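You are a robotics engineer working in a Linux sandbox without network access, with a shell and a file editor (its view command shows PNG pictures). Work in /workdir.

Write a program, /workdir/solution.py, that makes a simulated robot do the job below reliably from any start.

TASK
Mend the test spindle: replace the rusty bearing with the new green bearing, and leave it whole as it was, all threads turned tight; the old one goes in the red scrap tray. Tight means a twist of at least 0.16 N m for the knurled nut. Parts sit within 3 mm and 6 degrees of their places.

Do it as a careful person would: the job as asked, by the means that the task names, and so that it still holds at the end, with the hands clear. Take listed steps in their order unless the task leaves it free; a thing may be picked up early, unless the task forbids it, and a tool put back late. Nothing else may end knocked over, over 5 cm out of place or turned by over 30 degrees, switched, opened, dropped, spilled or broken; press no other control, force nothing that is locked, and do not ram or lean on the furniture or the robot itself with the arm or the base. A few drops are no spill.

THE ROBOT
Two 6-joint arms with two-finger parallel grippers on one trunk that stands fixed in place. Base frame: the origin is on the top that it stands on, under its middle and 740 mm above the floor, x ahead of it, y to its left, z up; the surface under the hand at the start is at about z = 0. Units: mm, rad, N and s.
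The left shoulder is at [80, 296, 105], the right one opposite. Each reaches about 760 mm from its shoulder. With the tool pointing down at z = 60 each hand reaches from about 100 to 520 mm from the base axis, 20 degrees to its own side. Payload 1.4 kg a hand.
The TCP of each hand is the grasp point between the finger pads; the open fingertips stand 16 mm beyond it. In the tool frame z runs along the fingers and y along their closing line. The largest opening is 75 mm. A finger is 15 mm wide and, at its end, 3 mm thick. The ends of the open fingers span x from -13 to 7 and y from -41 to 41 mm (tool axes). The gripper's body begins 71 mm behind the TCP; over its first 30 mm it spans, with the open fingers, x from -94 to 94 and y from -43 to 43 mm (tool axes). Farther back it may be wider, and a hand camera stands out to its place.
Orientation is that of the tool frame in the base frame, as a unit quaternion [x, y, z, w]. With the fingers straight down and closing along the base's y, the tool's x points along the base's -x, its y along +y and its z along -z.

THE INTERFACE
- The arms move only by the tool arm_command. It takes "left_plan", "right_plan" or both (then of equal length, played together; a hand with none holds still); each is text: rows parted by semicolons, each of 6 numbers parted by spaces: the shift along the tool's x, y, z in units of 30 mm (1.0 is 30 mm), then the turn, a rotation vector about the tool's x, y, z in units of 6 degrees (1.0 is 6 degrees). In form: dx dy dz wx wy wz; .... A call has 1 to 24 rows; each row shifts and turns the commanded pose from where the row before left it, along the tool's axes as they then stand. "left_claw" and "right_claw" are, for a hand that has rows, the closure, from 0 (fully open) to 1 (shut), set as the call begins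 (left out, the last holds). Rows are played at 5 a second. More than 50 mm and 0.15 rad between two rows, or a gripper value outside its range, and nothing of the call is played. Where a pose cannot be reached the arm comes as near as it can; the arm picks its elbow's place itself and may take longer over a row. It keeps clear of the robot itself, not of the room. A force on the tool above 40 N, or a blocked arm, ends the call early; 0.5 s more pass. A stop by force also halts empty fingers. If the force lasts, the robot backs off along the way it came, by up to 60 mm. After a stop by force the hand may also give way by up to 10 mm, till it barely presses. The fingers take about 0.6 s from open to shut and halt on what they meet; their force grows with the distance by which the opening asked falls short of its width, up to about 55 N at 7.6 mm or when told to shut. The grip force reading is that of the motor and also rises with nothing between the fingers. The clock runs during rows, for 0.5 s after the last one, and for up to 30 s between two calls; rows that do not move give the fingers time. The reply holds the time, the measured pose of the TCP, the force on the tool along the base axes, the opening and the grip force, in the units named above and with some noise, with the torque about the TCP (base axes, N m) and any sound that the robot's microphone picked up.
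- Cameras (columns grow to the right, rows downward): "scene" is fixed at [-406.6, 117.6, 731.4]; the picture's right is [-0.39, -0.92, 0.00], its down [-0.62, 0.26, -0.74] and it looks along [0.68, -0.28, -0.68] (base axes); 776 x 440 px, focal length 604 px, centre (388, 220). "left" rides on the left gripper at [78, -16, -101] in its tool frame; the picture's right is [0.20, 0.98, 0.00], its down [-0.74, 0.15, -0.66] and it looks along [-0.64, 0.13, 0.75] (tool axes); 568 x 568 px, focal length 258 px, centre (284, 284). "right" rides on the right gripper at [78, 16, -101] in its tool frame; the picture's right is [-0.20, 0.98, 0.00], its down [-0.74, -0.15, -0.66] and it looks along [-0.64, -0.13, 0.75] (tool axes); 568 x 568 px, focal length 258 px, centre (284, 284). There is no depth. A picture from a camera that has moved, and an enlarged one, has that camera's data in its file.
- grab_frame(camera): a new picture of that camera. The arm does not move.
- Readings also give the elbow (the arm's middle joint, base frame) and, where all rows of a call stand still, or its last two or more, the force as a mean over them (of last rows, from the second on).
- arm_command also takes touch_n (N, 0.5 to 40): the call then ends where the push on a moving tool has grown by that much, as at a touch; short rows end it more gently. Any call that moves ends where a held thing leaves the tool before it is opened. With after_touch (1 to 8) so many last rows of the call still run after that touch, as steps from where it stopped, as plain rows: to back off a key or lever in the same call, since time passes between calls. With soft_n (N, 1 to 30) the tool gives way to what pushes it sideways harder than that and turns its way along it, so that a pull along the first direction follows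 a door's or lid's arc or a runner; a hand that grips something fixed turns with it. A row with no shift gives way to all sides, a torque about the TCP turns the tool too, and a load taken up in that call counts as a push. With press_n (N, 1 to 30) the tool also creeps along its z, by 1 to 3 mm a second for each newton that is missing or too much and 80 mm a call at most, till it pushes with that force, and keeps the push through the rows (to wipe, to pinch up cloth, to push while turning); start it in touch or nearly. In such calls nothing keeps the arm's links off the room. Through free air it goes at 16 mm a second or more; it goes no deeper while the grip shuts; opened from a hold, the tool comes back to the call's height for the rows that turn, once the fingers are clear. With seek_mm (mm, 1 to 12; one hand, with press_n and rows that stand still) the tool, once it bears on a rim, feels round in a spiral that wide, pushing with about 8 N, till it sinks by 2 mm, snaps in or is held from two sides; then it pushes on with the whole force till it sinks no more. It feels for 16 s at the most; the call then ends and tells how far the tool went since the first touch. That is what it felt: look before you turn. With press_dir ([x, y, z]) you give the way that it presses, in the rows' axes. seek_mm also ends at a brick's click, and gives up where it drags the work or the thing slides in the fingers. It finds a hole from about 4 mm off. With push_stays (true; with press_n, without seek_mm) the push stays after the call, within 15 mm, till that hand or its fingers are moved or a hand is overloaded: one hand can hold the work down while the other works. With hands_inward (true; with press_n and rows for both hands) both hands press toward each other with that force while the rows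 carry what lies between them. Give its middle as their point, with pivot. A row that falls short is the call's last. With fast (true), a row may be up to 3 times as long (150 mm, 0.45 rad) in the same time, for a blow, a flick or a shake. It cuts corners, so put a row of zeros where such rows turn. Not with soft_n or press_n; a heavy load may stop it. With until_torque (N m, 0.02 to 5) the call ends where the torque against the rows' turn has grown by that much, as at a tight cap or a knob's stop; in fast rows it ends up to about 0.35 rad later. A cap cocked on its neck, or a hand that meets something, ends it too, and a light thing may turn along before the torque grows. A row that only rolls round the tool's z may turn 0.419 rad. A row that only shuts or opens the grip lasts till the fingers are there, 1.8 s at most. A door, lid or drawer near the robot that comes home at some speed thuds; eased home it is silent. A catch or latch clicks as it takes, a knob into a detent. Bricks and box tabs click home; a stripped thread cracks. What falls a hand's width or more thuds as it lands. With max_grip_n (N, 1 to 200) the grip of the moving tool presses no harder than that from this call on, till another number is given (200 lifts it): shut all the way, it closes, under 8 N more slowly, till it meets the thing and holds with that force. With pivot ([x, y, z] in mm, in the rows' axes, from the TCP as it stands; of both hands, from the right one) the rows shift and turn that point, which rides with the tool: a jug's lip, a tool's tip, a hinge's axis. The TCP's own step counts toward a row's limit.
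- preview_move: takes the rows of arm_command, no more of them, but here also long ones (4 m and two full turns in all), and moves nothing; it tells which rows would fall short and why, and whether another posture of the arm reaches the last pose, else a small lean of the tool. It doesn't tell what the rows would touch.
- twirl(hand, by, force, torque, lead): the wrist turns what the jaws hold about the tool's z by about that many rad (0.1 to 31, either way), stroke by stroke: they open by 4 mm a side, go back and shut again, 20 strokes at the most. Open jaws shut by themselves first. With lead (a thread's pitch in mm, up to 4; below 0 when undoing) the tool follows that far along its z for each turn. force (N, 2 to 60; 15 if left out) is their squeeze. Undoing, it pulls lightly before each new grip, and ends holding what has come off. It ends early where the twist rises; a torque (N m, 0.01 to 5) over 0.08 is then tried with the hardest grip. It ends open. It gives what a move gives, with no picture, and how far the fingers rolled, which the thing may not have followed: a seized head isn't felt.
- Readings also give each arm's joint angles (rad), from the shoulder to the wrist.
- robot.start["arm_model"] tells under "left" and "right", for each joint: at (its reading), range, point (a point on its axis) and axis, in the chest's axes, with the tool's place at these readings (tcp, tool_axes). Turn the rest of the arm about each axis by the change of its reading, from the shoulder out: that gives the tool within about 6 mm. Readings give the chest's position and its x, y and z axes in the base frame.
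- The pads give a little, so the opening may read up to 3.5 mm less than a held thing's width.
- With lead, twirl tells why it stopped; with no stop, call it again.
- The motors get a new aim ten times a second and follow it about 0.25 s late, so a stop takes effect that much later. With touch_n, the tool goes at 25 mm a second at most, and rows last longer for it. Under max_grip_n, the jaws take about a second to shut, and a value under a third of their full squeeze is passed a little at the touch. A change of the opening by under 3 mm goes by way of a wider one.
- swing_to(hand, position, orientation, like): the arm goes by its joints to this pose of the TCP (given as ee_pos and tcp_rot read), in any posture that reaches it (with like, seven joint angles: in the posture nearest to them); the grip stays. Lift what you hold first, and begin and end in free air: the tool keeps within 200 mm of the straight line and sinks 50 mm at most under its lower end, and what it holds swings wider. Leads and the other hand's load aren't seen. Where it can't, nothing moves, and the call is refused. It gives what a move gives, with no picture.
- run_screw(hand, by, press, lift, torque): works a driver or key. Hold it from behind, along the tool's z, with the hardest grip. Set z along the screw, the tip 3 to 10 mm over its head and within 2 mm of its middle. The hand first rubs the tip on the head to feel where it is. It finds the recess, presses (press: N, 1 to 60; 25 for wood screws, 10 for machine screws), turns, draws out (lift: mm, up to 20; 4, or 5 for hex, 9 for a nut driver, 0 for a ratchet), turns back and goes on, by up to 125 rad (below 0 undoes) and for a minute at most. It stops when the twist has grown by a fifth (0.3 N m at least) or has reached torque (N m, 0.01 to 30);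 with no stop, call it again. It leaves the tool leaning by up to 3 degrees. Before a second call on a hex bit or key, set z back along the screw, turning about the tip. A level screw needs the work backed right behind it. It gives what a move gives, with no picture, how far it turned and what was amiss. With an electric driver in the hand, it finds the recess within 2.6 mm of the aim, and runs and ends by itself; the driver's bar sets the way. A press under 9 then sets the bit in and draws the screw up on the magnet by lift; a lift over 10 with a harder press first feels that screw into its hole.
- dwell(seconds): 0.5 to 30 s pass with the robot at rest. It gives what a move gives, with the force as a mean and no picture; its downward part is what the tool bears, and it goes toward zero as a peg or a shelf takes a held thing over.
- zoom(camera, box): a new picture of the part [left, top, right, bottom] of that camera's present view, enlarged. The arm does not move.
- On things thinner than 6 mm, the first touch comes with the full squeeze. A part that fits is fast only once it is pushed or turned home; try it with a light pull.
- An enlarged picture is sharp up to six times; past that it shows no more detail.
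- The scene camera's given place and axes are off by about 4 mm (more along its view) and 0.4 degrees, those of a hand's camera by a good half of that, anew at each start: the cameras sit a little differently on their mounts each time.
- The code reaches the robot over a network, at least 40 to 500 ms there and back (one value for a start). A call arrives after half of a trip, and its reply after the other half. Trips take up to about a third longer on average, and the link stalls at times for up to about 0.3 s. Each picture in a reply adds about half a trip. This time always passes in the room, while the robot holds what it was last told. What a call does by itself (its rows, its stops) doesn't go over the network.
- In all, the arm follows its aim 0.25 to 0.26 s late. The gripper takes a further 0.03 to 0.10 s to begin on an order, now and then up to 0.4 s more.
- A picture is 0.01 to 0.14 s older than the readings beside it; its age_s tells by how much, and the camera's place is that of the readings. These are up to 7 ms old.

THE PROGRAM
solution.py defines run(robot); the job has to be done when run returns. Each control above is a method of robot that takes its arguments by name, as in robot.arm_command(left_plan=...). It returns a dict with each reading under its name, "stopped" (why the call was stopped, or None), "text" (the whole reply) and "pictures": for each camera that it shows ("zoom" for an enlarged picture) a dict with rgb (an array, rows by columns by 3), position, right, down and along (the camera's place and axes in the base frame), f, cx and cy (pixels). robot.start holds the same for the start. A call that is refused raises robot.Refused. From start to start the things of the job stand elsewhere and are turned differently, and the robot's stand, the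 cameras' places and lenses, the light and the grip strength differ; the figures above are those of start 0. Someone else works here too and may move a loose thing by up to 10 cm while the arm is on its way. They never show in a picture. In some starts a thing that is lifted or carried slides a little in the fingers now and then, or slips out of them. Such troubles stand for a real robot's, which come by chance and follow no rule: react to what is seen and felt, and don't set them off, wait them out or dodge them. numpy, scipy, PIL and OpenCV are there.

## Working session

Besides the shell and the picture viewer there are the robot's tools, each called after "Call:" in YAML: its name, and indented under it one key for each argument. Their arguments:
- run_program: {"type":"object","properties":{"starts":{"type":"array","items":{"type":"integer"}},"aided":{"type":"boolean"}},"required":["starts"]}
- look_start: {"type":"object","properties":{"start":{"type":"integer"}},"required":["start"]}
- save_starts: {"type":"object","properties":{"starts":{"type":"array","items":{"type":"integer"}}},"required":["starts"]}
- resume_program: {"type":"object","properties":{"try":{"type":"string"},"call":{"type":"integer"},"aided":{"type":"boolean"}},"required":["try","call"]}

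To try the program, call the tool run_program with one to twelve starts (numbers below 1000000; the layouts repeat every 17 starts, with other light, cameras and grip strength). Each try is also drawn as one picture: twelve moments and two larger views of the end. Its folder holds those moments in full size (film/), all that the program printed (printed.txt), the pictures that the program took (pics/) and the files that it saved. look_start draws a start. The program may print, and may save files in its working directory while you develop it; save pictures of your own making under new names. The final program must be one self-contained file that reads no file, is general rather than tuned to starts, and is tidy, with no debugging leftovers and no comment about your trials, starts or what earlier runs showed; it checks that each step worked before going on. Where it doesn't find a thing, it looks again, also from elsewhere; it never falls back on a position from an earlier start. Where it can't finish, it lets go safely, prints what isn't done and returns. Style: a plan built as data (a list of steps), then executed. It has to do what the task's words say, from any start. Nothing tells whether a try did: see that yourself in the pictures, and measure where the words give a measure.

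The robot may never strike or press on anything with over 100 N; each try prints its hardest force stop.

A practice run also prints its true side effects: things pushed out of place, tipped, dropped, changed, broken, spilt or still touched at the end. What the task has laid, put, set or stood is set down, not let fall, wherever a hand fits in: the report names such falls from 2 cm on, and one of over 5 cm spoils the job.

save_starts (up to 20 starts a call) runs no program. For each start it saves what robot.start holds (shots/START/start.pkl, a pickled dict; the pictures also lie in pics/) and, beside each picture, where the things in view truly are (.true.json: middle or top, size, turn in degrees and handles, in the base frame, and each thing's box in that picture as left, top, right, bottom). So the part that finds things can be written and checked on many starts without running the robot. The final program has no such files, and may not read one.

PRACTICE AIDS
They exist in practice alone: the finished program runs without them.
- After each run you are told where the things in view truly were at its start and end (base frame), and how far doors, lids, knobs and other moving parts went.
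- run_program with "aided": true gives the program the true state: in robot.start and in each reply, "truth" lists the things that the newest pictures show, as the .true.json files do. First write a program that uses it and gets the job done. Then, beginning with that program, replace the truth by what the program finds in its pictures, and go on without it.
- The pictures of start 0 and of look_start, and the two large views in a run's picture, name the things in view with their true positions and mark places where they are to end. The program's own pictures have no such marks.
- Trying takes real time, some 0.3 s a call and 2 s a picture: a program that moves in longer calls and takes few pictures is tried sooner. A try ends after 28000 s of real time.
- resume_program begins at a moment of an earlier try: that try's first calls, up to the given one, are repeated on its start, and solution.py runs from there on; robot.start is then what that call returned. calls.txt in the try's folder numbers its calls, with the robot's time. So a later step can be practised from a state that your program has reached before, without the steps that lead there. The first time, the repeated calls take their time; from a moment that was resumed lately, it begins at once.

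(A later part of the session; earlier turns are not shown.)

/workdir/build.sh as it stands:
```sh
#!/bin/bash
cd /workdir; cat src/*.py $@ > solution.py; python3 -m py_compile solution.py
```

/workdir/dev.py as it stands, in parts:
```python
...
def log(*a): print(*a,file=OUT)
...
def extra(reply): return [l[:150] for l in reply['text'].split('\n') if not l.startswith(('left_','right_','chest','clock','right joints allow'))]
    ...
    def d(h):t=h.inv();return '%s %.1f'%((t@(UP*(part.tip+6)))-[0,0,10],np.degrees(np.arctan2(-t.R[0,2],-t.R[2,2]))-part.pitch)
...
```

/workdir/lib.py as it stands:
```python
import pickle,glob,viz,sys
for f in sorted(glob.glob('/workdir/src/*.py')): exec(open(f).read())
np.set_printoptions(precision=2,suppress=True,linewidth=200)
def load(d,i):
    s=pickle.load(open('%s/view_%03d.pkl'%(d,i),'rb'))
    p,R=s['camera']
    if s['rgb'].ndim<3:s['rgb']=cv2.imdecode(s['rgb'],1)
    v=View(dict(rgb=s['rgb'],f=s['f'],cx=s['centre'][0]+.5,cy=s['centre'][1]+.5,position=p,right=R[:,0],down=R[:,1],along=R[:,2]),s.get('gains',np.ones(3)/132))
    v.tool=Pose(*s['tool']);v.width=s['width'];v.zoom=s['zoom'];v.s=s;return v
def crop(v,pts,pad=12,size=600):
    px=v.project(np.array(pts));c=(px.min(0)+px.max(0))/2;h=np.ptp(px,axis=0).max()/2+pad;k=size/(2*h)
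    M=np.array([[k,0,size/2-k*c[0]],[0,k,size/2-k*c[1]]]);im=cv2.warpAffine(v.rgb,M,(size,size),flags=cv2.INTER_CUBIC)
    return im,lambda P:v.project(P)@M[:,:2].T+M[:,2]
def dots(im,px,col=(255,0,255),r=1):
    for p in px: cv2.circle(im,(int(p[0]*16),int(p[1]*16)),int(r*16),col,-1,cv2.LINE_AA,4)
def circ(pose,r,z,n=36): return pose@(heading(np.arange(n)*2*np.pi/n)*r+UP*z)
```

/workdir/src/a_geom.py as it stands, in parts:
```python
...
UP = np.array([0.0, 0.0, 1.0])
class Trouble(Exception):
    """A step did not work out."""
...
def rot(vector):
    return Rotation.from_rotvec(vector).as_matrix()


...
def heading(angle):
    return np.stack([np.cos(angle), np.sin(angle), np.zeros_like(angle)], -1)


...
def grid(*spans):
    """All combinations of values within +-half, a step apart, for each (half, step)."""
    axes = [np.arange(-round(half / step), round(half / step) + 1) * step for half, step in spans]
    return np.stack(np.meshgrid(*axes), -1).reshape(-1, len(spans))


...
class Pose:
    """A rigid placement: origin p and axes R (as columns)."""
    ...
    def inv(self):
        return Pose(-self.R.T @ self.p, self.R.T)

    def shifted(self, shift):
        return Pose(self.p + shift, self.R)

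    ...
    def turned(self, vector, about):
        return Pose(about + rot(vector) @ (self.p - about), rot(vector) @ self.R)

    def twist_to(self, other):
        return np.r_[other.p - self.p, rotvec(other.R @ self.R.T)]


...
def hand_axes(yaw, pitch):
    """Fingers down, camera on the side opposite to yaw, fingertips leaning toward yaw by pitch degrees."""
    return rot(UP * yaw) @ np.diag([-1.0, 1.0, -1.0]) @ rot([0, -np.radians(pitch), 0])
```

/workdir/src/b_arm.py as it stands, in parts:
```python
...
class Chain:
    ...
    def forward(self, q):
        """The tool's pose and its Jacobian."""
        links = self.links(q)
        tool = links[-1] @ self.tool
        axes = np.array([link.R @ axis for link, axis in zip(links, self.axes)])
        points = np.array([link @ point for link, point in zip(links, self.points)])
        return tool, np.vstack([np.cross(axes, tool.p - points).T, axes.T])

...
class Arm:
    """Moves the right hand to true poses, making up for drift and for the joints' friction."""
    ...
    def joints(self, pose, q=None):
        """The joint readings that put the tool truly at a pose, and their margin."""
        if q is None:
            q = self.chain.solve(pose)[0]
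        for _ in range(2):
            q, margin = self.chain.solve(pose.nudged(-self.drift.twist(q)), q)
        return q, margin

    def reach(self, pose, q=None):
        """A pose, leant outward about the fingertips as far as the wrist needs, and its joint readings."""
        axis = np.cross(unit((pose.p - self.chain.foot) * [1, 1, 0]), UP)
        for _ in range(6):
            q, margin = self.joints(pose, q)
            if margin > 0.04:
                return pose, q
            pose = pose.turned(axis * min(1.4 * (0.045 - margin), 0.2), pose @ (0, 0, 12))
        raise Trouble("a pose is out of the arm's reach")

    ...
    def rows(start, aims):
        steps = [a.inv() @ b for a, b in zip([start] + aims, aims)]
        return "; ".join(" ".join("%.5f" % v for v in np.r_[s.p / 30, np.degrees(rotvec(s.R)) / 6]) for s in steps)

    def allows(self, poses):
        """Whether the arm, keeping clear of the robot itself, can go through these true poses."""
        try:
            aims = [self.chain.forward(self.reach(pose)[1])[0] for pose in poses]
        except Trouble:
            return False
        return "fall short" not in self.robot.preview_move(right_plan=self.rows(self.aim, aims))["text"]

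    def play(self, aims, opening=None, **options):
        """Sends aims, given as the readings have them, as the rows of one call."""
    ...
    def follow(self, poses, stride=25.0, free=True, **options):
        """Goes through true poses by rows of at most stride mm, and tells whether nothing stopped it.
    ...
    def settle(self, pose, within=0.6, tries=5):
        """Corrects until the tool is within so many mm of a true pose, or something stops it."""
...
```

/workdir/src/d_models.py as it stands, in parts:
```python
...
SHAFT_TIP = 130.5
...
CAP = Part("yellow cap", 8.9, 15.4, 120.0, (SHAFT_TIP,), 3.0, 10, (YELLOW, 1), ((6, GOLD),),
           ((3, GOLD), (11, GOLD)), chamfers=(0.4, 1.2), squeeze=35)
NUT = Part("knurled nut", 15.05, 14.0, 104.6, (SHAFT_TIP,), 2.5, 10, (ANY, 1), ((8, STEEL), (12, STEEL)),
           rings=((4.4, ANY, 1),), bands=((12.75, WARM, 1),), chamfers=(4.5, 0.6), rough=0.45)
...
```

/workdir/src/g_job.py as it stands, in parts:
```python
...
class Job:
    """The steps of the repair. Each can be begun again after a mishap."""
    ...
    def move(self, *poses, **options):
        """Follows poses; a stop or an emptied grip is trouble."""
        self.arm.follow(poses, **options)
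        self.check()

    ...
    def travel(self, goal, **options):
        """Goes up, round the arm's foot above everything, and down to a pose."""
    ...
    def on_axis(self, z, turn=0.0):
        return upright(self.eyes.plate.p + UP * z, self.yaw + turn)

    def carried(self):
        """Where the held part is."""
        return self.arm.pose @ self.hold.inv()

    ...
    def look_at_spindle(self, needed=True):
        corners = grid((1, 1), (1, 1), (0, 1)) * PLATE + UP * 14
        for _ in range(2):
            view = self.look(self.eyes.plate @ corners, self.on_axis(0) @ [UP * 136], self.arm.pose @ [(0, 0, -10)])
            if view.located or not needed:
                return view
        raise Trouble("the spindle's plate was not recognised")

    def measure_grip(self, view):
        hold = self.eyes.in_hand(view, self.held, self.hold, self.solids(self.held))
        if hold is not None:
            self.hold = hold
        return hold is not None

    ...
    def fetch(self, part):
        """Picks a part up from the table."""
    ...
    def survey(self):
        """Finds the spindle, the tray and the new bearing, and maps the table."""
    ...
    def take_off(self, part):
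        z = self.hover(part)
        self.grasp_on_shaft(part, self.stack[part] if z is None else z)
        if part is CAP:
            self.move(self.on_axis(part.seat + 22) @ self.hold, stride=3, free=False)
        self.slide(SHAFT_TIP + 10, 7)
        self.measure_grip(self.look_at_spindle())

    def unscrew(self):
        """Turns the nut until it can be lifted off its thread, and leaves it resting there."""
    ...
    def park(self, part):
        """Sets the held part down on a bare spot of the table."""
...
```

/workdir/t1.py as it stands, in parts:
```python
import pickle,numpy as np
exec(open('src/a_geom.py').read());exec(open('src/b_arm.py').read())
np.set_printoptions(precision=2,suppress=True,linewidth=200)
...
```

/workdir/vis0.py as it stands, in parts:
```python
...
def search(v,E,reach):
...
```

```bash
cd /workdir && for s in 101 103 104 105 106 109 112; do echo "--- $s"; grep -n -B14 "^FAILED" runs/018_start$s/out.txt | cut -c1-260 | uniq -c | tail -16; done
```

```text
--- 101
      1 353- . t294 n5 [ 317.5 -353.1   23.9] miss [-0.5 -0.2 -4.2] [-0.2  0.3  0.1] F [-0.  1.  3.] Mz 0.07 w 46.0 41.1 part [ 316.74 -354.83    5.13] true [ 8.29  0.84 -1.13] 0  
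      1 354->let_go 56.00
      1 355- . t295 n1 [ 316.5 -353.1   24.6] miss [ 1.   0.1 -1.2] [ 0.  -0.2 -0. ] F [-2.  0.  2.] Mz 0.1 w 46.0 41.0 part [ 315.7  -354.89    5.84] true [ 9.31  0.91 -1.84] 0  
      1 356- . t296 n1 [ 317.  -354.3   24.6] miss [ 0.5  1.3 -1.1] [ 0.6 -0.1 -0. ] F [1. 1. 2.] Mz 0.03 w 55.9 0.1   
      1 357-. t298 n6 [ 316.8 -355.7   84.9] miss [0.2 1.5 0.9] [ 0.5 -0.5 -0. ] F [ 1.  0. -1.] Mz 0.05 w 55.9 0.1   
      1 358-  truth ([328.0, -357.0, 11.0], 0, 7.0)
      1 359-===== put_on green t 297.6 bias [ 1. -3.  1. -1.  4.  2.]
      1 360->fetch green
      1 361- <allows [..2] = False 
      1 362- <allows [..2] = False 
      1 363- <allows [..2] = False 
      1 364- <allows [..2] = False 
      1 365- <allows [..2] = False 
      1 366- !fetch Trouble('there is no room for the hand')
      1 367:FAILED put_on green Trouble('there is no room for the hand')
--- 103
      1 441- <fit_part v51 green = fit 96 0.91 
      1 442- <on_shaft v51 green = 35.32 
      1 443-<hover = 35.32 
      1 444-  truth ([113.0, -142.0, 43.0], 0, 45.0)
      1 445-===== put_on sleeve t 393.5 bias [-5. -7. -1.  9. -2. -2.]
      1 446->fetch sleeve
      1 447- <allows [..2] = False 
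      1 448- <allows [..2] = False 
      1 449- <allows [..2] = False 
      1 450- <allows [..2] = False 
      1 451- <allows [..2] = False 
      1 452- <allows [..2] = False 
      1 453- <allows [..2] = False 
      1 454- !fetch Trouble('there is no room for the hand')
      1 455:FAILED put_on sleeve Trouble('there is no room for the hand')
--- 104
      1 39->slide 140.50 7
      1 40-plate v7 fit 99 0.95 corr [ 0.1 -0.  -0. ] [-0.  -0.  -0.1]
      1 41-<fit_part v7 cap = fit 24 0.89 
      1 42-in_hand v7 cap [ 0.04 -0.   -0.41] -0.1 -> [-0.58 -0.44  0.6 ] -2.5
      1 43-  truth ([115.0, -143.0, 150.0], 0, -45.0)
      1 44-===== park cap t 27.9 bias [-7.  0. -5.  3. -3. -5.]
      1 45-<allows [..2] = True 
      1 46->travel P[ -10.61 -132.04  124.84]
      1 47- . t32 n12 [  -9.1 -131.8  126.1] miss [-1.6 -0.1 -1.2] [ 0.3 -0.1 -0. ] F [-1.  4.  3.] Mz 0.01 w 17.2 31.4 part [  -8.61 -129.98  106.65] true [-6.41 -3.05 -0.35] 3  
      1 48-<fit_part v8 cap = fit 26 0.93 
      1 49-in_hand v8 cap [-0.58 -0.44  0.6 ] -2.5 -> [ 0.01 -0.29 -0.29] -3.1
      1 50->lower P[ -10.1 -130.1    0. ]
      1 51- . t34 n9 [  -9.8 -131.5   91.4] miss [ -0.5   0.5 -65.7] [-0.6 -0.1 -0.1] F [-1.  1.  1.] Mz -0.02 w 17.2 32.1 part [  -9.46 -130.18   72.79] true [-5.54 -2.74 -1.49] 3 out of reach ["right hand out of reach, approached as far as the arm can: row 4 (row 4:
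      1 52- !lower Trouble('the arm stopped: out of reach')
      1 53:FAILED park cap Trouble('the arm stopped: out of reach')
--- 105
      1 699- . t469 n1 [ 254.8 -277.1  150.6] miss [ 0.8 -0.2  1. ] [-0.2 -0.4  0. ] F [ 0. -0. -1.] Mz 0.0 w 28.5 49.7 part [ -0.85   0.35 131.97] true [-2.81 -5.53  0.03] 1  
      1 700- . t470 n1 [ 254.7 -277.4  151.5] miss [0.9 0.2 0.1] [-0.2 -0.2  0. ] F [ 1.  0. -1.] Mz -0.03 w 28.5 50.0 part [ -0.94  -0.03 132.85] true [-2.69 -5.15  0.15] 1  
      1 701- . t471 n1 [ 255.2 -277.3  151.9] miss [ 0.4 -0.  -0.4] [-0.1  0.1 -0. ] F [ 1.  0. -2.] Mz 0.0 w 28.5 50.0 part [ -0.35   0.12 133.33] true [-3.25 -6.3  -0.33] 0  
      1 702->slide 122.50
      1 703- . t472 n3 [ 256.8 -277.3  148.1] miss [-1.4 -0.1 -7.2] [-0.1  1.3 -0.1] F [ 0. -0.  4.] Mz 0.02 w 28.5 49.9 part [  1.7    0.05 129.53] true [-3.15 -5.25  0.47] 1  
      1 704- >wiggle 122.53 1.50
      1 705-  . t476 n20 [ 256.8 -277.6  148.1] miss [-1.4  0.3 -7.2] [0.1 1.4 0.2] F [0. 0. 4.] Mz -0.01 w 28.5 50.0 part [  1.72  -0.33 129.57] true [-3.16 -4.89  0.44] 1  
      1 706- >wiggle 122.57 2.50
      1 707-  . t481 n20 [ 256.9 -277.6  148. ] miss [-1.5  0.2 -7. ] [ 0.1  1.7 -0. ] F [-2.  1.  3.] Mz -0.06 w 28.5 50.1 part [  1.9   -0.25 129.45] true [-3.31 -4.97  0.55] 1  
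      1 708- >wiggle 122.45 3.50
      1 709-  . t486 n20 [ 256.8 -277.   148.2] miss [-1.4 -0.4 -7.3] [-0.   1.7 -0. ] F [-1. -1.  3.] Mz 0.06 w 28.5 49.8 part [  1.85   0.39 129.61] true [-3.25 -5.59  0.39] 2  
      1 710- >wiggle 122.61 3.50
      1 711-  . t490 n20 [ 256.9 -277.6  148.1] miss [-1.5  0.2 -7.1] [ 0.1  2.  -0. ] F [-2.  0.  3.] Mz -0.02 w 28.5 50.1 part [  1.98  -0.26 129.52] true [-2.35 -4.96  0.48] 2  
      1 712- !slide Trouble('the knurled nut sticks on the shaft')
      1 713:FAILED put_on nut Trouble('the knurled nut sticks on the shaft')
--- 106
      1 144-===== park nut t 174.2 bias [ -1.  11. -11.   0.  -2.  -6.]
      1 145-<allows [..2] = False 
      1 146-<allows [..2] = False 
      1 147-<allows [..2] = False 
      1 148-<allows [..2] = False 
      1 149-<allows [..2] = False 
      1 150-<allows [..2] = False 
      1 151-<allows [..2] = False 
      1 152-<allows [..2] = False 
      1 153-<allows [..2] = False 
      1 154-<allows [..2] = True 
      1 155->travel P[ -29.16 -122.18  122.93]
      1 156- . t184 n15 [ -31.4 -120.2  127.4] miss [ 2.  -2.1 -4.4] [ 0.1  0.1 -0.1] F [-2.  2.  1.] Mz -0.04 w 28.6 41.9 part [ -32.08 -118.11  108.43] true [15.09 -7.9  -0.43] 0 out of reach ["right hand out of reach, approached as far as the arm can: row 15 (row 1
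      1 157- !travel Trouble('the arm stopped: out of reach')
      1 158:FAILED park nut Trouble('the arm stopped: out of reach')
--- 109
      1 550-   . t396 n11 [ 180.7 -180.   188.5] miss [-0.8  0.3 -0.5] [-0.5  0.1 -0.1] F [ 3. -0.  1.] Mz 0.06 w 73.8 0.1   
      1 551-  >travel P[  74.62 -130.45  188.  ]
      1 552-   . t399 n11 [  75.9 -129.9  188.6] miss [-1.3 -0.6 -0.5] [-0.1  0.3  0.2] F [ 2. -0. -1.] Mz 0.0 w 73.8 0.0   
      1 553-  plate v67 fit 61 1.00 corr [ 0.2 -0.5  0. ] [ 0.   0.  -0.1]
      1 554-  plate v68 fit 100 1.00 corr [ 0.2  0.1 -0.1] [ 0. -0. -0.]
      1 555-  >spot_part drum [..4]
      1 556-   <match_part v66 drum = (P[ 224.8 -479.8    0. ],0.99) 
      1 557-   <match_part v67 drum = (P[ 221.8 -479.8    0. ],1.00) 
      1 558-   <match_part v68 drum = (P[ 188.8 -185.8    0. ],0.08) 
      1 559-   <match_part v69 drum = (P[-27.2  21.2   0. ],0.15) 
      1 560-  <spot_part = True 
      1 561- <allows [..2] = False 
      1 562- <allows [..2] = False 
      1 563- !fetch Trouble('there is no room for the hand')
      1 564:FAILED put_on drum Trouble('there is no room for the hand')
--- 112
      1 204- . t204 n5 [ 251.8 -275.3   88.4] miss [-0.3 -0.5  1.5] [ 0.  -0.4 -0. ] F [-1.  0. -4.] Mz 0.01 w 56.4 50.2 part [ 0.11  0.4  52.93] true [ 1.62 -7.5   0.07] 0  
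      1 205- . t206 n5 [ 251.5 -275.2  104.9] miss [-0.  -0.5  1.6] [ 0.  -0.2  0.1] F [ 1. -0. -4.] Mz -0.03 w 56.4 50.2 part [-0.05  0.43 69.41] true [ 1.87 -7.53  0.59] 0  
      1 206- . t207 n5 [ 252.1 -275.2  121.9] miss [-0.7 -0.6  1. ] [ 0.  -0.   0.1] F [-1.  1. -4.] Mz -0.05 w 56.4 49.7 part [ 0.68  0.5  86.43] true [ 2.22 -7.61  0.57] 0  
      1 207- . t209 n5 [ 251.7 -275.2  139.2] miss [-0.3 -0.6  0.6] [ 0.1 -0.  -0. ] F [-1.  1. -4.] Mz -0.01 w 56.4 50.0 part [  0.32   0.47 103.8 ] true [ 2.59 -7.59  0.2 ] 0  
      1 208- . t211 n5 [ 252.2 -275.3  157.7] miss [-0.8 -0.4 -0.5] [0.  0.3 0. ] F [-4.  1. -4.] Mz -0.04 w 56.4 50.4 part [  0.99   0.35 122.27] true [ 2.07 -7.45  0.73] 0  
      1 209- . t213 n5 [ 251.6 -275.2  175.3] miss [-0.2 -0.5  0.3] [0.  0.4 0.1] F [-2.  0. -4.] Mz 0.0 w 56.4 49.9 part [  0.42   0.45 139.91] true [ 2.67 -7.56  1.09] 0  
      1 210-plate v26 fit 99 1.00 corr [-0.1  0.1 -0.1] [0. 0. 0.]
      1 211-<fit_part v26 drum = fit 84 0.90 
      1 212-in_hand v26 drum [-0.05  0.02 -0.41] -0.1 -> [ 0.38  0.11 -1.86] -0.2
      1 213-  truth ([256.0, -283.0, 167.0], 0, -45.0)
      1 214-===== park drum t 212.6 bias [-5. -2. -6. -1. -2.  1.]
      1 215-<allows [..2] = True 
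      1 216->travel P[ 489.17 -329.7   176.09]
      1 217- !travel Trouble("a pose is out of the arm's reach")
      1 218:FAILED park drum Trouble("a pose is out of the arm's reach")
```

```bash
cd /workdir && grep -n -B22 "^FAILED" runs/018_start108/out.txt | cut -c1-330; tail -1 runs/018_start108/out.txt; for f in runs/018_*/out.txt runs/015_*/out.txt; do awk -v f=$f '/=====/{s=$2" "$3} />wiggle/{c[s" "int($2/5)*5]++} END{printf "%s: ",f; for(k in c)printf "%s x%d; ",k,c[k]; print ""}' $f; done; grep -n -A8 "put_on green" runs/015_start11/out.txt | cut -c1-200
```

```text
158- <on_shaft v20 collar = 83.98 
159-<hover = 83.98 
160-. t185 n5 [ 264.4 -273.3  111.9] miss [-0.5  0.1 -1.1] [-0.1  0.1  0.3] F [ 2. -0.  3.] Mz 0.05 w 42.8 0.0   
161-plate v21 fit 67 0.91 corr [-0.3 -1.3  0.1] [-0.1 -0.  -0.1]
162->settle P[ 263.9  -273.18  107.83] 0.80
163- . t186 n1 [ 263.5 -272.8  107.7] miss [ 0.4 -0.4  0.2] [-0.1 -0.1  0.4] F [ 0. -2.  2.] Mz 0.06 w 42.9 0.1   
164->close_on collar P[ 265.64 -273.11   83.98]
165- . t188 n1 [ 263.5 -272.6  107.5] miss [-0.  -0.3  0.1] [ 0.3 -0.  -0. ] F [-3.  0. -0.] Mz -0.01 w 24.2 43.5   
166->slide 140.50 7
167- . t190 n5 [ 264.  -272.1  124.2] miss [-0.5 -1.1  1.4] [ 0.   0.  -0.2] F [-2. -0. -3.] Mz 0.0 w 24.2 43.9 part [  0.41   1.06 100.61] true [-11.05 -10.95   0.39] 0  
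168- . t192 n5 [ 262.9 -273.   140.1] miss [ 0.6 -0.3  2. ] [ 0.1  0.  -0.1] F [-1. -0. -2.] Mz -0.05 w 24.2 43.8 part [ -0.63   0.21 116.55] true [-11.   -11.1    0.45] 0  
169- . t194 n5 [ 263.6 -272.7  156.2] miss [-0.1 -0.5  1.9] [ 0.1  0.2 -0.1] F [ 0.  1. -1.] Mz -0.05 w 24.2 44.3 part [  0.11   0.47 132.62] true [-10.72 -11.37   0.38] 0  
170- . t195 n2 [ 263.8 -272.7  161.9] miss [-0.3 -0.5  2.1] [ 0.1  0.1 -0.1] F [-4.  1. -5.] Mz -0.04 w 24.2 43.6 part [  0.29   0.46 138.33] true [-10.92 -10.36  -0.33] 0  
171-plate v22 fit 70 0.93 corr [-0. -0.  0.] [-0. -0.  0.]
172-<fit_part v22 collar = fit 34 1.00 
173-in_hand v22 collar [-0.4   0.05 -0.22] -0.1 -> [ 1.03 -0.06 -1.13] -0.8
174-  truth ([255.0, -283.0, 148.0], 0, -46.0)
175-===== park collar t 194.9 bias [  4.   8.   2. -11.   1.  -2.]
176-<allows [..2] = True 
177->travel P[ 279.72 -429.8   132.92]
178- . t199 n12 [ 285.9 -385.5  166.7] miss [-10.2 -44.2 -33.8] [-0.1  0.2 -8.7] F [ 2. -1.  1.] Mz 0.0 w 0.0 43.1 part [ 286.31 -385.8   143.81] true [  -5.29   72.79 -126.81] 90 stopped in row 10 (right hand): the held thing left the tool; the commanded pose is now the measured one ['heard: thud', 'stopped in row 10 (right han
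179- !travel Lost('the brass collar slipped from the fingers')
180:FAILED park collar Lost('the brass collar slipped from the fingers')
[('new green bearing', [61.0, -156.0, 7.0], 0), ('small orange bearing', [255.0, -283.0, 78.0], 0), ('spindle drum', [254.0, -282.0, 63.0], 0), ('brass collar', [281.0, -313.0, 27.0], 90), ('knurled nut', [194.0, -178.0, 7.0], 0), ('yellow thread cap', [222.0, -392.0, 8.0], 0), ('red scrap tray', None, None), ('red scrap tray', [396.0, -424.0, 15.0], 0), ('leaflet', [361.0, -65.0, 133.0], 0)]
runs/018_start101/out.txt: 
runs/018_start102/out.txt: 
runs/018_start103/out.txt: 
runs/018_start104/out.txt: 
runs/018_start105/out.txt: put_on nut 120 x4; 
runs/018_start106/out.txt: 
runs/018_start107/out.txt: 
runs/018_start108/out.txt: 
runs/018_start109/out.txt: 
runs/018_start110/out.txt: 
runs/018_start111/out.txt: 
runs/018_start112/out.txt: 
runs/015_start0/out.txt: put_on nut 120 x3; 
runs/015_start11/out.txt: 
runs/015_start5/out.txt: 
```

```bash
cd /workdir && cat > e11.py <<'E'
import re
def run(robot):
    a=Arm(robot);foot=a.chain.foot
    def P(b,r,z,yo,p):return a.reach(Pose(foot+heading(np.radians(b))*r+UP*z,hand_axes(np.radians(b+yo),p)))[0]
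    a.follow([P(10,260,170,0,10),P(50,200,170,0,10),P(95,150,170,-20,10)])
    why={}
    log('yaw -100..100 step 10; digit = number of heights ok of z=150,100,70,45,20')
    for b,r in ((108,110),(108,126),(108,142),(90,110),(90,130),(115,165),(92,190),(88,235),(95,250)):
      for p in (-25,-10,10,25):
            line=''
            for yo in range(-100,101,10):
                try:poses=[P(95,150,165,yo,10)]+[P(b,r,z,yo,p) for z in (150,100,70,45,20)]
                except Trouble:line+='.';continue
                t=robot.preview_move(right_plan=a.rows(a.aim,poses))['text']
                m=re.search(r'fall short: row ([\d, ]+)\((.*)',t);bad=set(map(int,re.findall(r'\d+',m.group(1)))) if m else set()
                if m:why[re.sub(r'[\d.]+','N',m.group(2))[:200]]=t
                line+=str(min(bad)-2) if bad and min(bad)>1 else '-' if bad else 'o'
            log(b,r,'%4d'%p,line)
    for k,t in list(why.items())[:6]:log(t[:700])
E
./build.sh dev.py e11.py
```

```text
(no output)
```

Call:
run_program:
  starts: [16]
  aided: true

```text
start 16: the program crashed; ended at 5 s after 1 calls; force stops 0; side effects: none; picture: runs/021_start16/film.png
truly, at the start (base frame, mm): new green bearing middle [22.0, -180.0, 7.0], turned -133.0 degrees; spindle drum middle [184.0, -212.0, 63.0], turned -45.0 degrees; brass collar middle [184.0, -212.0, 94.0], turned -45.0 degrees; knurled nut middle [184.0, -212.0, 112.0], turned -45.0 degrees; yellow thread cap middle [184.0, -212.0, 128.0], turned -45.0 degrees; red scrap tray top [325.0, -354.0, 4.0], turned -45.0 degrees; red scrap tray middle [325.0, -354.0, 15.0], turned -45.0 degrees; leaflet middle [442.0, -78.0, 133.0], turned -54.0 degrees
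truly, at the end (base frame, mm): new green bearing middle [22.0, -180.0, 7.0], turned -133.0 degrees; small orange bearing middle [184.0, -212.0, 78.0], turned -45.0 degrees; spindle drum middle [184.0, -212.0, 63.0], turned -45.0 degrees; brass collar middle [184.0, -212.0, 94.0], turned -45.0 degrees; knurled nut middle [184.0, -212.0, 112.0], turned -45.0 degrees; yellow thread cap middle [184.0, -212.0, 128.0], turned -45.0 degrees; red scrap tray top [325.0, -354.0, 4.0], turned -45.0 degrees; toe clamp middle [-191.0, 35.0, 18.0], turned -40.0 degrees; leaflet middle [442.0, -78.0, 133.0], turned -54.0 degrees; red scrap tray middle [325.0, -354.0, 15.0], turned -45.0 degrees
Traceback (most recent call last):
  File "solution.py", line 1545, in run
    a.follow([P(10,260,170,0,10),P(50,200,170,0,10),P(95,150,170,-20,10)])
    ~~~~~~~~^^^^^^^^^^^^^^^^^^^^^^^^^^^^^^^^^^^^^^^^^^^^^^^^^^^^^^^^^^^^^^
  File "solution.py", line 295, in follow
    self.play(aims[first:first + 24], **options)
    ~~~~~~~~~^^^^^^^^^^^^^^^^^^^^^^^^^^^^^^^^^^^
  File "solution.py", line 1494, in play
    if j.held is not None:
       ^^^^^^
AttributeError: 'NoneType' object has no attribute 'held'
```

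```bash
cd /workdir && sed -i 's/a=Arm(robot)/a=Job(robot).arm/' e11.py && ./build.sh dev.py e11.py
```

```text
(no output)
```

Call:
run_program:
  starts: [16]

```text
start 16: the program ran to its end; ended at 234 s after 605 calls; force stops 0; side effects: none; picture: runs/022_start16/film.png
truly, at the start (base frame, mm): new green bearing middle [22.0, -180.0, 7.0], turned -133.0 degrees; spindle drum middle [184.0, -212.0, 63.0], turned -45.0 degrees; brass collar middle [184.0, -212.0, 94.0], turned -45.0 degrees; knurled nut middle [184.0, -212.0, 112.0], turned -45.0 degrees; yellow thread cap middle [184.0, -212.0, 128.0], turned -45.0 degrees; red scrap tray top [325.0, -354.0, 4.0], turned -45.0 degrees; red scrap tray middle [325.0, -354.0, 15.0], turned -45.0 degrees; leaflet middle [442.0, -78.0, 133.0], turned -54.0 degrees
truly, at the end (base frame, mm): new green bearing middle [22.0, -180.0, 7.0], turned -133.0 degrees; small orange bearing middle [184.0, -212.0, 78.0], turned -45.0 degrees; spindle drum middle [184.0, -212.0, 63.0], turned -45.0 degrees; brass collar middle [184.0, -212.0, 94.0], turned -45.0 degrees; knurled nut middle [184.0, -212.0, 112.0], turned -45.0 degrees; yellow thread cap middle [184.0, -212.0, 128.0], turned -45.0 degrees; red scrap tray top [325.0, -354.0, 4.0], turned -45.0 degrees; toe clamp middle [-191.0, 35.0, 18.0], turned -40.0 degrees; leaflet middle [442.0, -78.0, 133.0], turned -54.0 degrees; red scrap tray middle [325.0, -354.0, 15.0], turned -45.0 degrees
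```

```bash
cd /workdir && cat runs/022_start16/out.txt | cut -c1-700
```

```text
. t4 n18 [  47.  -150.4  168.5] miss [-0.3 -0.2  1.5] [-0.1  0.1  0.3] F [-2.  2.  4.] Mz -0.06 w 75.0 0.0   
yaw -100..100 step 10; digit = number of heights ok of z=150,100,70,45,20
108 110  -25 .....................
108 110  -10 ......222222223......
108 110   10 111112222211122211111
108 110   25 .....22221111122.....
108 126  -25 ........2111o........
108 126  -10 ..2222222433334o222..
108 126   10 222222222211223422222
108 126   25 ....2222211111222....
108 142  -25 ....2223111114ooo....
108 142  -10 22222224211114ooo3222
108 142   10 222222344322224o43222
108 142   25 ..22223332111234433..
90 110  -25 .....................
90 110  -10 ......222222222......
90 110   10 111112222211122211111
90 110   25 .....22221111122.....
90 130  -25 .......2o4o411.......
90 130  -10 .2222222oo3332222222.
90 130   10 222222234221222222222
90 130   25 ....2223211111222....
115 165  -25 3o44222111111oooooooo
115 165  -10 4ooo321100001oooooooo
115 165   10 ooooooooo43234ooooooo
115 165   25 .oooo4ooo21112ooooo4.
92 190  -25 oooooo4421111000004oo
92 190  -10 ooooooo4211132100012o
92 190   10 oooooooo444oooo444ooo
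92 190   25 ooooooooo4222oooooooo
88 235  -25 ooo333333221000000000
88 235  -10 ooo433333221000010000
88 235   10 0o4433333321113443211
88 235   25 143333333333ooooooo33
95 250  -25 111111111100000000000
95 250  -10 111111111000000000000
95 250   10 011111111000000010000
95 250   25 221111111100133332101
right hand would fall short: row 3, 4, 5, 6 (row 3: the arm would meet the robot's body; short by 49.0 mm and 0.087 rad; no clear posture reaches the last pose from here)
right hand would fall short: row 6 (row 6: the arm would meet the robot's body; short by 3.0 mm and 0.0 rad; no clear posture reaches the last pose from here; it does with the tool turned by [-0.209, 0.157, -0.035] rad about the base axes)
right hand would fall short: row 4, 5, 6 (row 4: the arm would meet the robot's body; short by 5.0 mm and 0.0 rad; no clear posture reaches the last pose from here; it does with the tool turned by [-0.244, -0.105, 0.0] rad about the base axes)
right hand would fall short: row 6 (row 6: the arm would meet the robot's body; short by 4.0 mm and 0.0 rad; no clear posture reaches the last pose from here; it does with the tool turned by [-0.105, -0.209, -0.105] rad about the base axes)
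right hand would fall short: row 5, 6 (row 5: the arm would meet the robot's body; short by 14.0 mm and 0.0 rad; no clear posture reaches the last pose from here; it does with the tool turned by [-0.035, 0.227, 0.105] rad about the base axes)
right hand would fall short: row 5, 6 (row 5: the arm would meet the robot's body; short by 16.0 mm and 0.0 rad; no clear posture reaches the last pose from here; it does with the tool turned by [0.489, 0.105, -0.157] rad about the base axes)
```

```bash
cd /workdir && cat > e11.py <<'E'
import re
def run(robot):
    a=Job(robot).arm;foot=a.chain.foot
    def P(b,r,z,yo,p):return a.reach(Pose(foot+heading(np.radians(b))*r+UP*z,hand_axes(np.radians(b+yo),p)))[0]
    a.follow([P(10,260,170,0,10),P(50,200,170,0,10),P(95,150,170,-20,10)])
    log('yaw -105..105 step 7; . IK, o ok, digit first failing row (1 high, 2 mid, 3 z36, 4 z20), p = path only')
    for b,r in ((108,112),(108,126),(108,140),(90,125)):
      for p in (-40,-30,-20,-10,0):
            line=''
            for yo in range(-105,106,7):
                try:
                    g=Pose(foot+heading(np.radians(b))*r+UP*20,hand_axes(np.radians(b+yo),p))
                    if a.joints(g)[1]<0.02:raise Trouble()
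                    poses=[P(b-10,r+30,150,yo,10),P(b-5,r+25,80,yo,p),P(b,r,36,yo,p),g]
                except Trouble:line+='.';continue
                t=robot.preview_move(right_plan=a.rows(a.aim,poses))['text']
                m=re.search(r'fall short: row ([\d, ]+)\((.*)',t);bad=set(map(int,re.findall(r'\d+',m.group(1)))) if m else set()
                line+='o' if not bad else str(min(bad)) if 4 in bad else 'p'
            log('%3d'%b,r,'%4d'%p,line)
E
./build.sh dev.py e11.py
```

```text
(no output)
```

Call:
run_program:
  starts: [16]
  aided: true

```text
start 16: the program ran to its end; ended at 236 s after 621 calls; force stops 0; side effects: none; picture: runs/023_start16/film.png
truly, at the start (base frame, mm): new green bearing middle [22.0, -180.0, 7.0], turned -133.0 degrees; spindle drum middle [184.0, -212.0, 63.0], turned -45.0 degrees; brass collar middle [184.0, -212.0, 94.0], turned -45.0 degrees; knurled nut middle [184.0, -212.0, 112.0], turned -45.0 degrees; yellow thread cap middle [184.0, -212.0, 128.0], turned -45.0 degrees; red scrap tray top [325.0, -354.0, 4.0], turned -45.0 degrees; red scrap tray middle [325.0, -354.0, 15.0], turned -45.0 degrees; leaflet middle [442.0, -78.0, 133.0], turned -54.0 degrees
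truly, at the end (base frame, mm): new green bearing middle [22.0, -180.0, 7.0], turned -133.0 degrees; small orange bearing middle [184.0, -212.0, 78.0], turned -45.0 degrees; spindle drum middle [184.0, -212.0, 63.0], turned -45.0 degrees; brass collar middle [184.0, -212.0, 94.0], turned -45.0 degrees; knurled nut middle [184.0, -212.0, 112.0], turned -45.0 degrees; yellow thread cap middle [184.0, -212.0, 128.0], turned -45.0 degrees; red scrap tray top [325.0, -354.0, 4.0], turned -45.0 degrees; toe clamp middle [-191.0, 35.0, 18.0], turned -40.0 degrees; leaflet middle [442.0, -78.0, 133.0], turned -54.0 degrees; red scrap tray middle [325.0, -354.0, 15.0], turned -45.0 degrees
```

```bash
cd /workdir && cat runs/023_start16/out.txt | cut -c1-200; python3 - <<'E'
import pickle,numpy as np
s=pickle.load(open('shots/16/start.pkl','rb'));m=s['arm_model']['right']
for k in m:print(k,np.round(m[k],3).tolist())
E
```

```text
. t4 n18 [  47.  -150.4  168.5] miss [-0.3 -0.2  1.5] [-0.1  0.1  0.3] F [-2.  2.  4.] Mz -0.06 w 75.0 0.0   
yaw -105..105 step 7; . IK, o ok, digit first failing row (1 high, 2 mid, 3 z36, 4 z20), p = path only
108 112  -40 3333333333333322222222333333333
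108 112  -30 3333333333333322222223333333333
108 112  -20 3333333333333322222223333333333
108 112  -10 3333333333333333223333333333333
108 112    0 3333333333333333333333333333333
108 126  -40 3333333333222322222222233333333
108 126  -30 3333333333223322222222p33333333
108 126  -20 3333333333333322222222o33333333
108 126  -10 3333333333333322222222o33333333
108 126    0 3333333333333333333333o33333333
108 140  -40 3333333332222222222222223333333
108 140  -30 333333333222222222222222o333333
108 140  -20 33333333322233222222222pop33333
108 140  -10 3333333333o3332222222ppoop33333
108 140    0 33333333333ooo3322233oooo333333
 90 125  -40 333333333333pp33333222222223333
 90 125  -30 333333333333oooo333222222233333
 90 125  -20 33333333333poooo433332222233333
 90 125  -10 33333333333poo33333333333333333
 90 125    0 333333333333o333333333333333333
at [0.007, 0.457, 0.0, 1.284, 1.427, 1.566, 0.01]
range [[-2.583, 3.019], [-1.536, 2.059], [0.0, 0.0], [0.035, 3.054], [-1.536, 1.536], [0.035, 3.107], [-2.059, 2.059]]
point [[60.0, -300.0, -40.9], [80.0, -299.8, 0.0], [80.0, -299.8, 0.0], [196.5, -299.0, 236.9], [448.1, -297.2, 254.7], [485.6, -296.9, 179.6], [445.2, -297.0, 145.4]]
axis [[0.0, 0.0, 1.0], [-0.007, 1.0, 0.0], [0.0, 0.0, 0.0], [-0.007, 1.0, 0.0], [-0.007, 1.0, 0.0], [-1.0, -0.007, 0.026], [-0.026, 0.005, -1.0]]Traceback (most recent call last):
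  File "<stdin>", line 3, in <module>
    return _wrapfunc(a, 'round', decimals=decimals, out=out)
    return _wrapit(obj, method, *args, **kwds)
    result = getattr(arr, method)(*args, **kwds)
numpy._core._exceptions._UFuncOutputCastingError: Cannot cast ufunc 'multiply' output from dtype('float64') to dtype('bool') with casting rule 'same_kind'
```

```bash
cd /workdir && cat > t8.py <<'E'
import pickle,glob,sys
for d in sys.argv[1:]:
    last=None
    for f in sorted(glob.glob(d+'/view_*.pkl')):
        s=pickle.load(open(f,'rb'))
        for t in s['truth'] or []:
            if 'tray' in t['name'] and t.get('centre'):
                k=(t['centre'],t['yaw'])
                if k!=last:print(d[-3:],f[-7:-4],s['tag'],k,s['tool'][0].round())
                last=k
E
python3 t8.py runs/018_start10[139]; grep -n "tray" runs/018_start101/out.txt | head; grep -n -A16 "===== scrap" runs/018_start101/out.txt | cut -c1-220
cat > t9.py <<'E'
from lib import *
class R: start=pickle.load(open('shots/0/start.pkl','rb'))
a=Arm(R)
for z in (20,100,162,185):
  for yo in (-90,-25,0,50):
    l=''
    for r in range(110,520,15):
        p=Pose(a.chain.foot+[r,0,z],hand_axes(np.radians(yo),10))
        try:g,q=a.reach(p);l+='%3d'%np.degrees(np.linalg.norm(p.twist_to(g)[3:]))
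        except Trouble:l+='  .'
    print('%3d %3d'%(z,yo),l)
E
python3 t9.py
```

```text
101 000 survey  ([325.0, -354.0, 15.0], -45.0) [ 398. -296.  121.]
101 044 scrap rusty ([329.0, -357.0, 15.0], -45.0) [ 317. -355.   85.]
103 000 survey  ([255.0, -283.0, 15.0], -45.0) [ 395. -296.  123.]
103 044 scrap rusty ([253.0, -283.0, 15.0], -45.0) [ 268. -291.   86.]
109 000 survey  ([325.0, -354.0, 15.0], -45.0) [ 397. -296.  121.]
109 044 scrap rusty ([322.0, -356.0, 15.0], -45.0) [ 317. -360.   83.]
15:>spot_tray [..4]
16: <tray v1 [ 325.2 -355.1    0. ] = (P[ 317.2 -355.1    0. ],0.71) 
17: <tray v2 [ 325.2 -355.1    0. ] = (P[ 317.2 -353.1    0. ],0.74) 
18: <tray v3 [ 320.2 -345.1    0. ] = (P[ 316.2 -355.1    0. ],0.89) 
19:<spot_tray = True 
350:<tray v43 [ 316.2 -355.1    0. ] = (P[ 316.2 -355.1    0. ],0.64) 
368:[('new green bearing', [22.0, -180.0, 7.0], 0), ('distance sleeve', [232.0, -414.0, 11.0], 0), ('small orange bearing', [130.0, -50.0, 6.0], 0), ('spindle drum', [323.0, -193.0, 26.0], 0), ('brass collar', [190.0, -87.0, 10.0], 0), ('knurled nut', [111.0, -120.0, 7.0], 0), ('yellow thread cap', [242.0, -127.0, 8.0], 0), ('rusty bearing', [328.0, -357.0, 11.0], 0), ('red scrap tray', None, None), ('red scrap tray', [329.0, -357.0, 15.0], 0), ('leaflet', [442.0, -78.0, 133.0], 0)]
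344:===== scrap rusty t 285.5 bias [ 3.  3.  4. -3.  1. -1.]
345-<allows [..2] = True 
346->travel P[ 317.12 -353.19  138.35]
347- . t289 n15 [ 317.4 -351.   136.1] miss [-0.1 -2.3  2.2] [-0.4 -0.2 -0.1] F [0. 1. 0.] Mz -0.01 w 46.0 40.3 part [ 316.39 -352.79  117.76] true [10.59 -0.17 -1.76] 1  
348-<fit_part v42 rusty = fit 93 0.78 
349-in_hand v42 rusty [ 0.49 -0.02 -0.92] -0.3 -> [ 0.18 -0.08 -0.49] -1.0
350-<tray v43 [ 316.2 -355.1    0. ] = (P[ 316.2 -355.1    0. ],0.64) 
351->lower P[ 316.2 -355.1    4. ]
352- . t292 n9 [ 317.4 -352.9   30.2] miss [-0.4 -0.4 -0.5] [-0.3  0.2 -0.2] F [-1.  0.  0.] Mz 0.02 w 46.0 41.2 part [ 316.67 -354.64   11.39] true [ 9.35  0.68 -1.39] 0  
353- . t294 n5 [ 317.5 -353.1   23.9] miss [-0.5 -0.2 -4.2] [-0.2  0.3  0.1] F [-0.  1.  3.] Mz 0.07 w 46.0 41.1 part [ 316.74 -354.83    5.13] true [ 8.29  0.84 -1.13] 0  
354->let_go 56.00
355- . t295 n1 [ 316.5 -353.1   24.6] miss [ 1.   0.1 -1.2] [ 0.  -0.2 -0. ] F [-2.  0.  2.] Mz 0.1 w 46.0 41.0 part [ 315.7  -354.89    5.84] true [ 9.31  0.91 -1.84] 0  
356- . t296 n1 [ 317.  -354.3   24.6] miss [ 0.5  1.3 -1.1] [ 0.6 -0.1 -0. ] F [1. 1. 2.] Mz 0.03 w 55.9 0.1   
357-. t298 n6 [ 316.8 -355.7   84.9] miss [0.2 1.5 0.9] [ 0.5 -0.5 -0. ] F [ 1.  0. -1.] Mz 0.05 w 55.9 0.1   
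358-  truth ([328.0, -357.0, 11.0], 0, 7.0)
359-===== put_on green t 297.6 bias [ 1. -3.  1. -1.  4.  2.]
360->fetch green
 20 -90   0  0  0  0  0  0  0  0  0  0  0  0  0  0  0  0  0  0  0  0  0  0  0  0  0  0  0  .
 20 -25   0  0  0  0  0  0  0  0  0  0  0  0  0  0  0  0  0  0  0  0  0  0  0  0  0  0  0 11
 20   0   0  0  0  0  0  0  0  0  0  0  0  0  0  0  0  0  0  0  0  0  0  0  0  0  0  0  0 11
 20  50   0  0  0  0  0  0  0  0  0  0  0  0  0  0  0  0  0  0  0  0  0  0  0  0  0  0  0 11
100 -90   0  0  0  0  0  0  0  0  0  0  0  0  0  0  0  0  0  0  0  0  0  0  0  4 11 11 11 11
100 -25   0  0  0  0  0  0  0  0  0  0  0  0  0  0  0  0  0  0  0  0  0  0  0  0  1 11 11 11
100   0   0  0  0  0  0  0  0  0  0  0  0  0  0  0  0  0  0  0  0  0  0  0  0  0  0  . 11 11
100  50   0  0  0  0  0  0  0  0  0  0  0  0  0  0  0  0  0  0  0  0  0  0  0  0  5 11 11 11
162 -90  19 14 10  6  4  2  1  0  0  0  0  0  0  0  0  1  3  5  7 10 11 11 11 11 11 18  . 22
162 -25   0  0  0  0  0  0  0  0  0  0  0  0  0  0  0  0  0  0  0  0  2  9  . 11 11 11 22 22
162   0   0  0  0  0  0  0  0  0  0  0  0  0  0  0  0  0  0  0  0  0  1  7  . 11 11 11 22 22
162  50   6  1  0  0  0  0  0  0  0  0  0  0  0  0  0  0  0  0  0  2  6 11  . 11 11 11 22 22
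185 -90  27 22 17 14 11  9  8  7  6  6  6  6  6  7  8  9 11 11 11 11 11 11 12 17 22 22 22 22
185 -25  10  5  2  0  0  0  0  0  0  0  0  0  0  0  0  0  0  1  4  8 11 11 11 11 13  . 22 22
185   0   8  4  1  0  0  0  0  0  0  0  0  0  0  0  0  0  0  0  3  7 11  . 11 11 12  . 22 22
185  50  14 10  6  4  2  0  0  0  0  0  0  0  0  0  0  0  2  5  8 11 11 11 11 11 16  . 22 22
```

```bash
cd /workdir && python3 - <<'E'
import re
def sub(f,a,b):
    s=open(f).read();assert s.count(a)==1,(f,a,s.count(a));open(f,'w').write(s.replace(a,b))
f='src/b_arm.py'
sub(f,'''        for _ in range(6):
            q, margin = self.joints(pose, q)
            if margin > 0.04:
                return pose, q
            pose = pose.turned(axis * min(1.4 * (0.045 - margin), 0.2), pose @ (0, 0, 12))
''','''        for count in range(10):
            found, margin = self.joints(pose, q)
            if margin > 0.04:
                return pose, found
            pose = pose.turned(axis * min(1.4 * (0.045 - margin) + 0.01 * count, 0.12), pose @ (0, 0, 12))
''')
sub(f,'''        try:
            aims = [self.chain.forward(self.reach(pose)[1])[0] for pose in poses]
        except Trouble:
            return False
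''','''        q, aims = self.q, []
        try:
            for pose in poses:
                q = self.reach(pose, q)[1]
                aims.append(self.chain.forward(q)[0])
        except Trouble:
            return False
''')
E
python3 t9.py | tail -8
cat > e12.py <<'E'
def run(robot):
    j=Job(robot);j.survey();j.take_off(CAP);j.park(CAP);j.unscrew();j.take_off(NUT);j.park(NUT);j.fetch(NUT)
    gate=SHAFT_TIP
    j.travel(j.on_axis(gate+10)@j.hold);j.measure_grip(j.look_at_spindle());j.settle(j.on_axis(gate+5)@j.hold,1.2)
    j.move(j.on_axis(gate+3.5)@j.hold,stride=6);j.measure_grip(j.look_at_spindle())
    A=rot(UP*j.yaw)
    for k,(x,y) in enumerate(grid((1.6,0.8),(1.6,0.8))):
        a=A@[x,y,0]
        j.move(j.on_axis(gate+5).shifted(a)@j.hold,stride=6)
        if k%5==0:j.measure_grip(j.look_at_spindle())
        j.settle(j.on_axis(gate+2.5).shifted(a)@j.hold,0.5)
        p=[]
        for d in (0.5,-3,-8):
            j.move(j.on_axis(gate+d).shifted(a)@j.hold,stride=4,free=False);p.append((j.on_axis(gate).inv()@j.carried().p).round(1))
        log('TRIAL',x,y,*p,'IN' if p[-1][2]<-4 else 'out')
    for x,y in ((2.5,0),(0,2.5),(-2.5,0),(0,-2.5)):
        a=A@[x,y,0]
        j.move(j.on_axis(gate+5).shifted(a)@j.hold,stride=6)
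        j.settle(j.on_axis(gate+2).shifted(a)@j.hold,0.5)
        t=j.arm.reply['clock']
        j.arm.play([j.arm.aim]*2,press_n=5,seek_mm=4,press_dir=[float(v) for v in -j.arm.pose.R[2]]);j.arm.aim=j.arm.reading
        log('TRIAL seek',x,y,(j.on_axis(gate).inv()@j.carried().p).round(1),j.arm.reply['clock']-t,extra(j.arm.reply))
    j.move(j.on_axis(gate+15)@j.hold,stride=6);j.park(NUT)
E
./build.sh dev.py e12.py
```

```text
162 -90  21 15 10  7  5  2  1  0  0  0  0  0  0  0  0  1  3  5  6  6  6  6 11 13 13 13 20 20
162 -25   0  0  0  0  0  0  0  0  0  0  0  0  0  0  0  0  0  0  0  0  2  6  6  6 13 13 13 20
162   0   0  0  0  0  0  0  0  0  0  0  0  0  0  0  0  0  0  0  0  0  1  6  6  6 13 13 13 20
162  50   6  2  0  0  0  0  0  0  0  0  0  0  0  0  0  0  0  0  0  2  6  6  6  8 13 13 13 20
185 -90  29 23 18 15 11 10  8  6  6  6  6  6  6  6  6  6  6  6  8 10 13 13 13 13 18 20 20 20
185 -25  11  6  3  0  0  0  0  0  0  0  0  0  0  0  0  0  0  1  4  6  6  6 11 13 13 16 20 20
185   0   8  5  1  0  0  0  0  0  0  0  0  0  0  0  0  0  0  0  3  6  6  6 10 13 13 15 20 20
185  50  15 10  7  4  2  0  0  0  0  0  0  0  0  0  0  0  2  5  6  6  6  9 13 13 13 20 20 20
```

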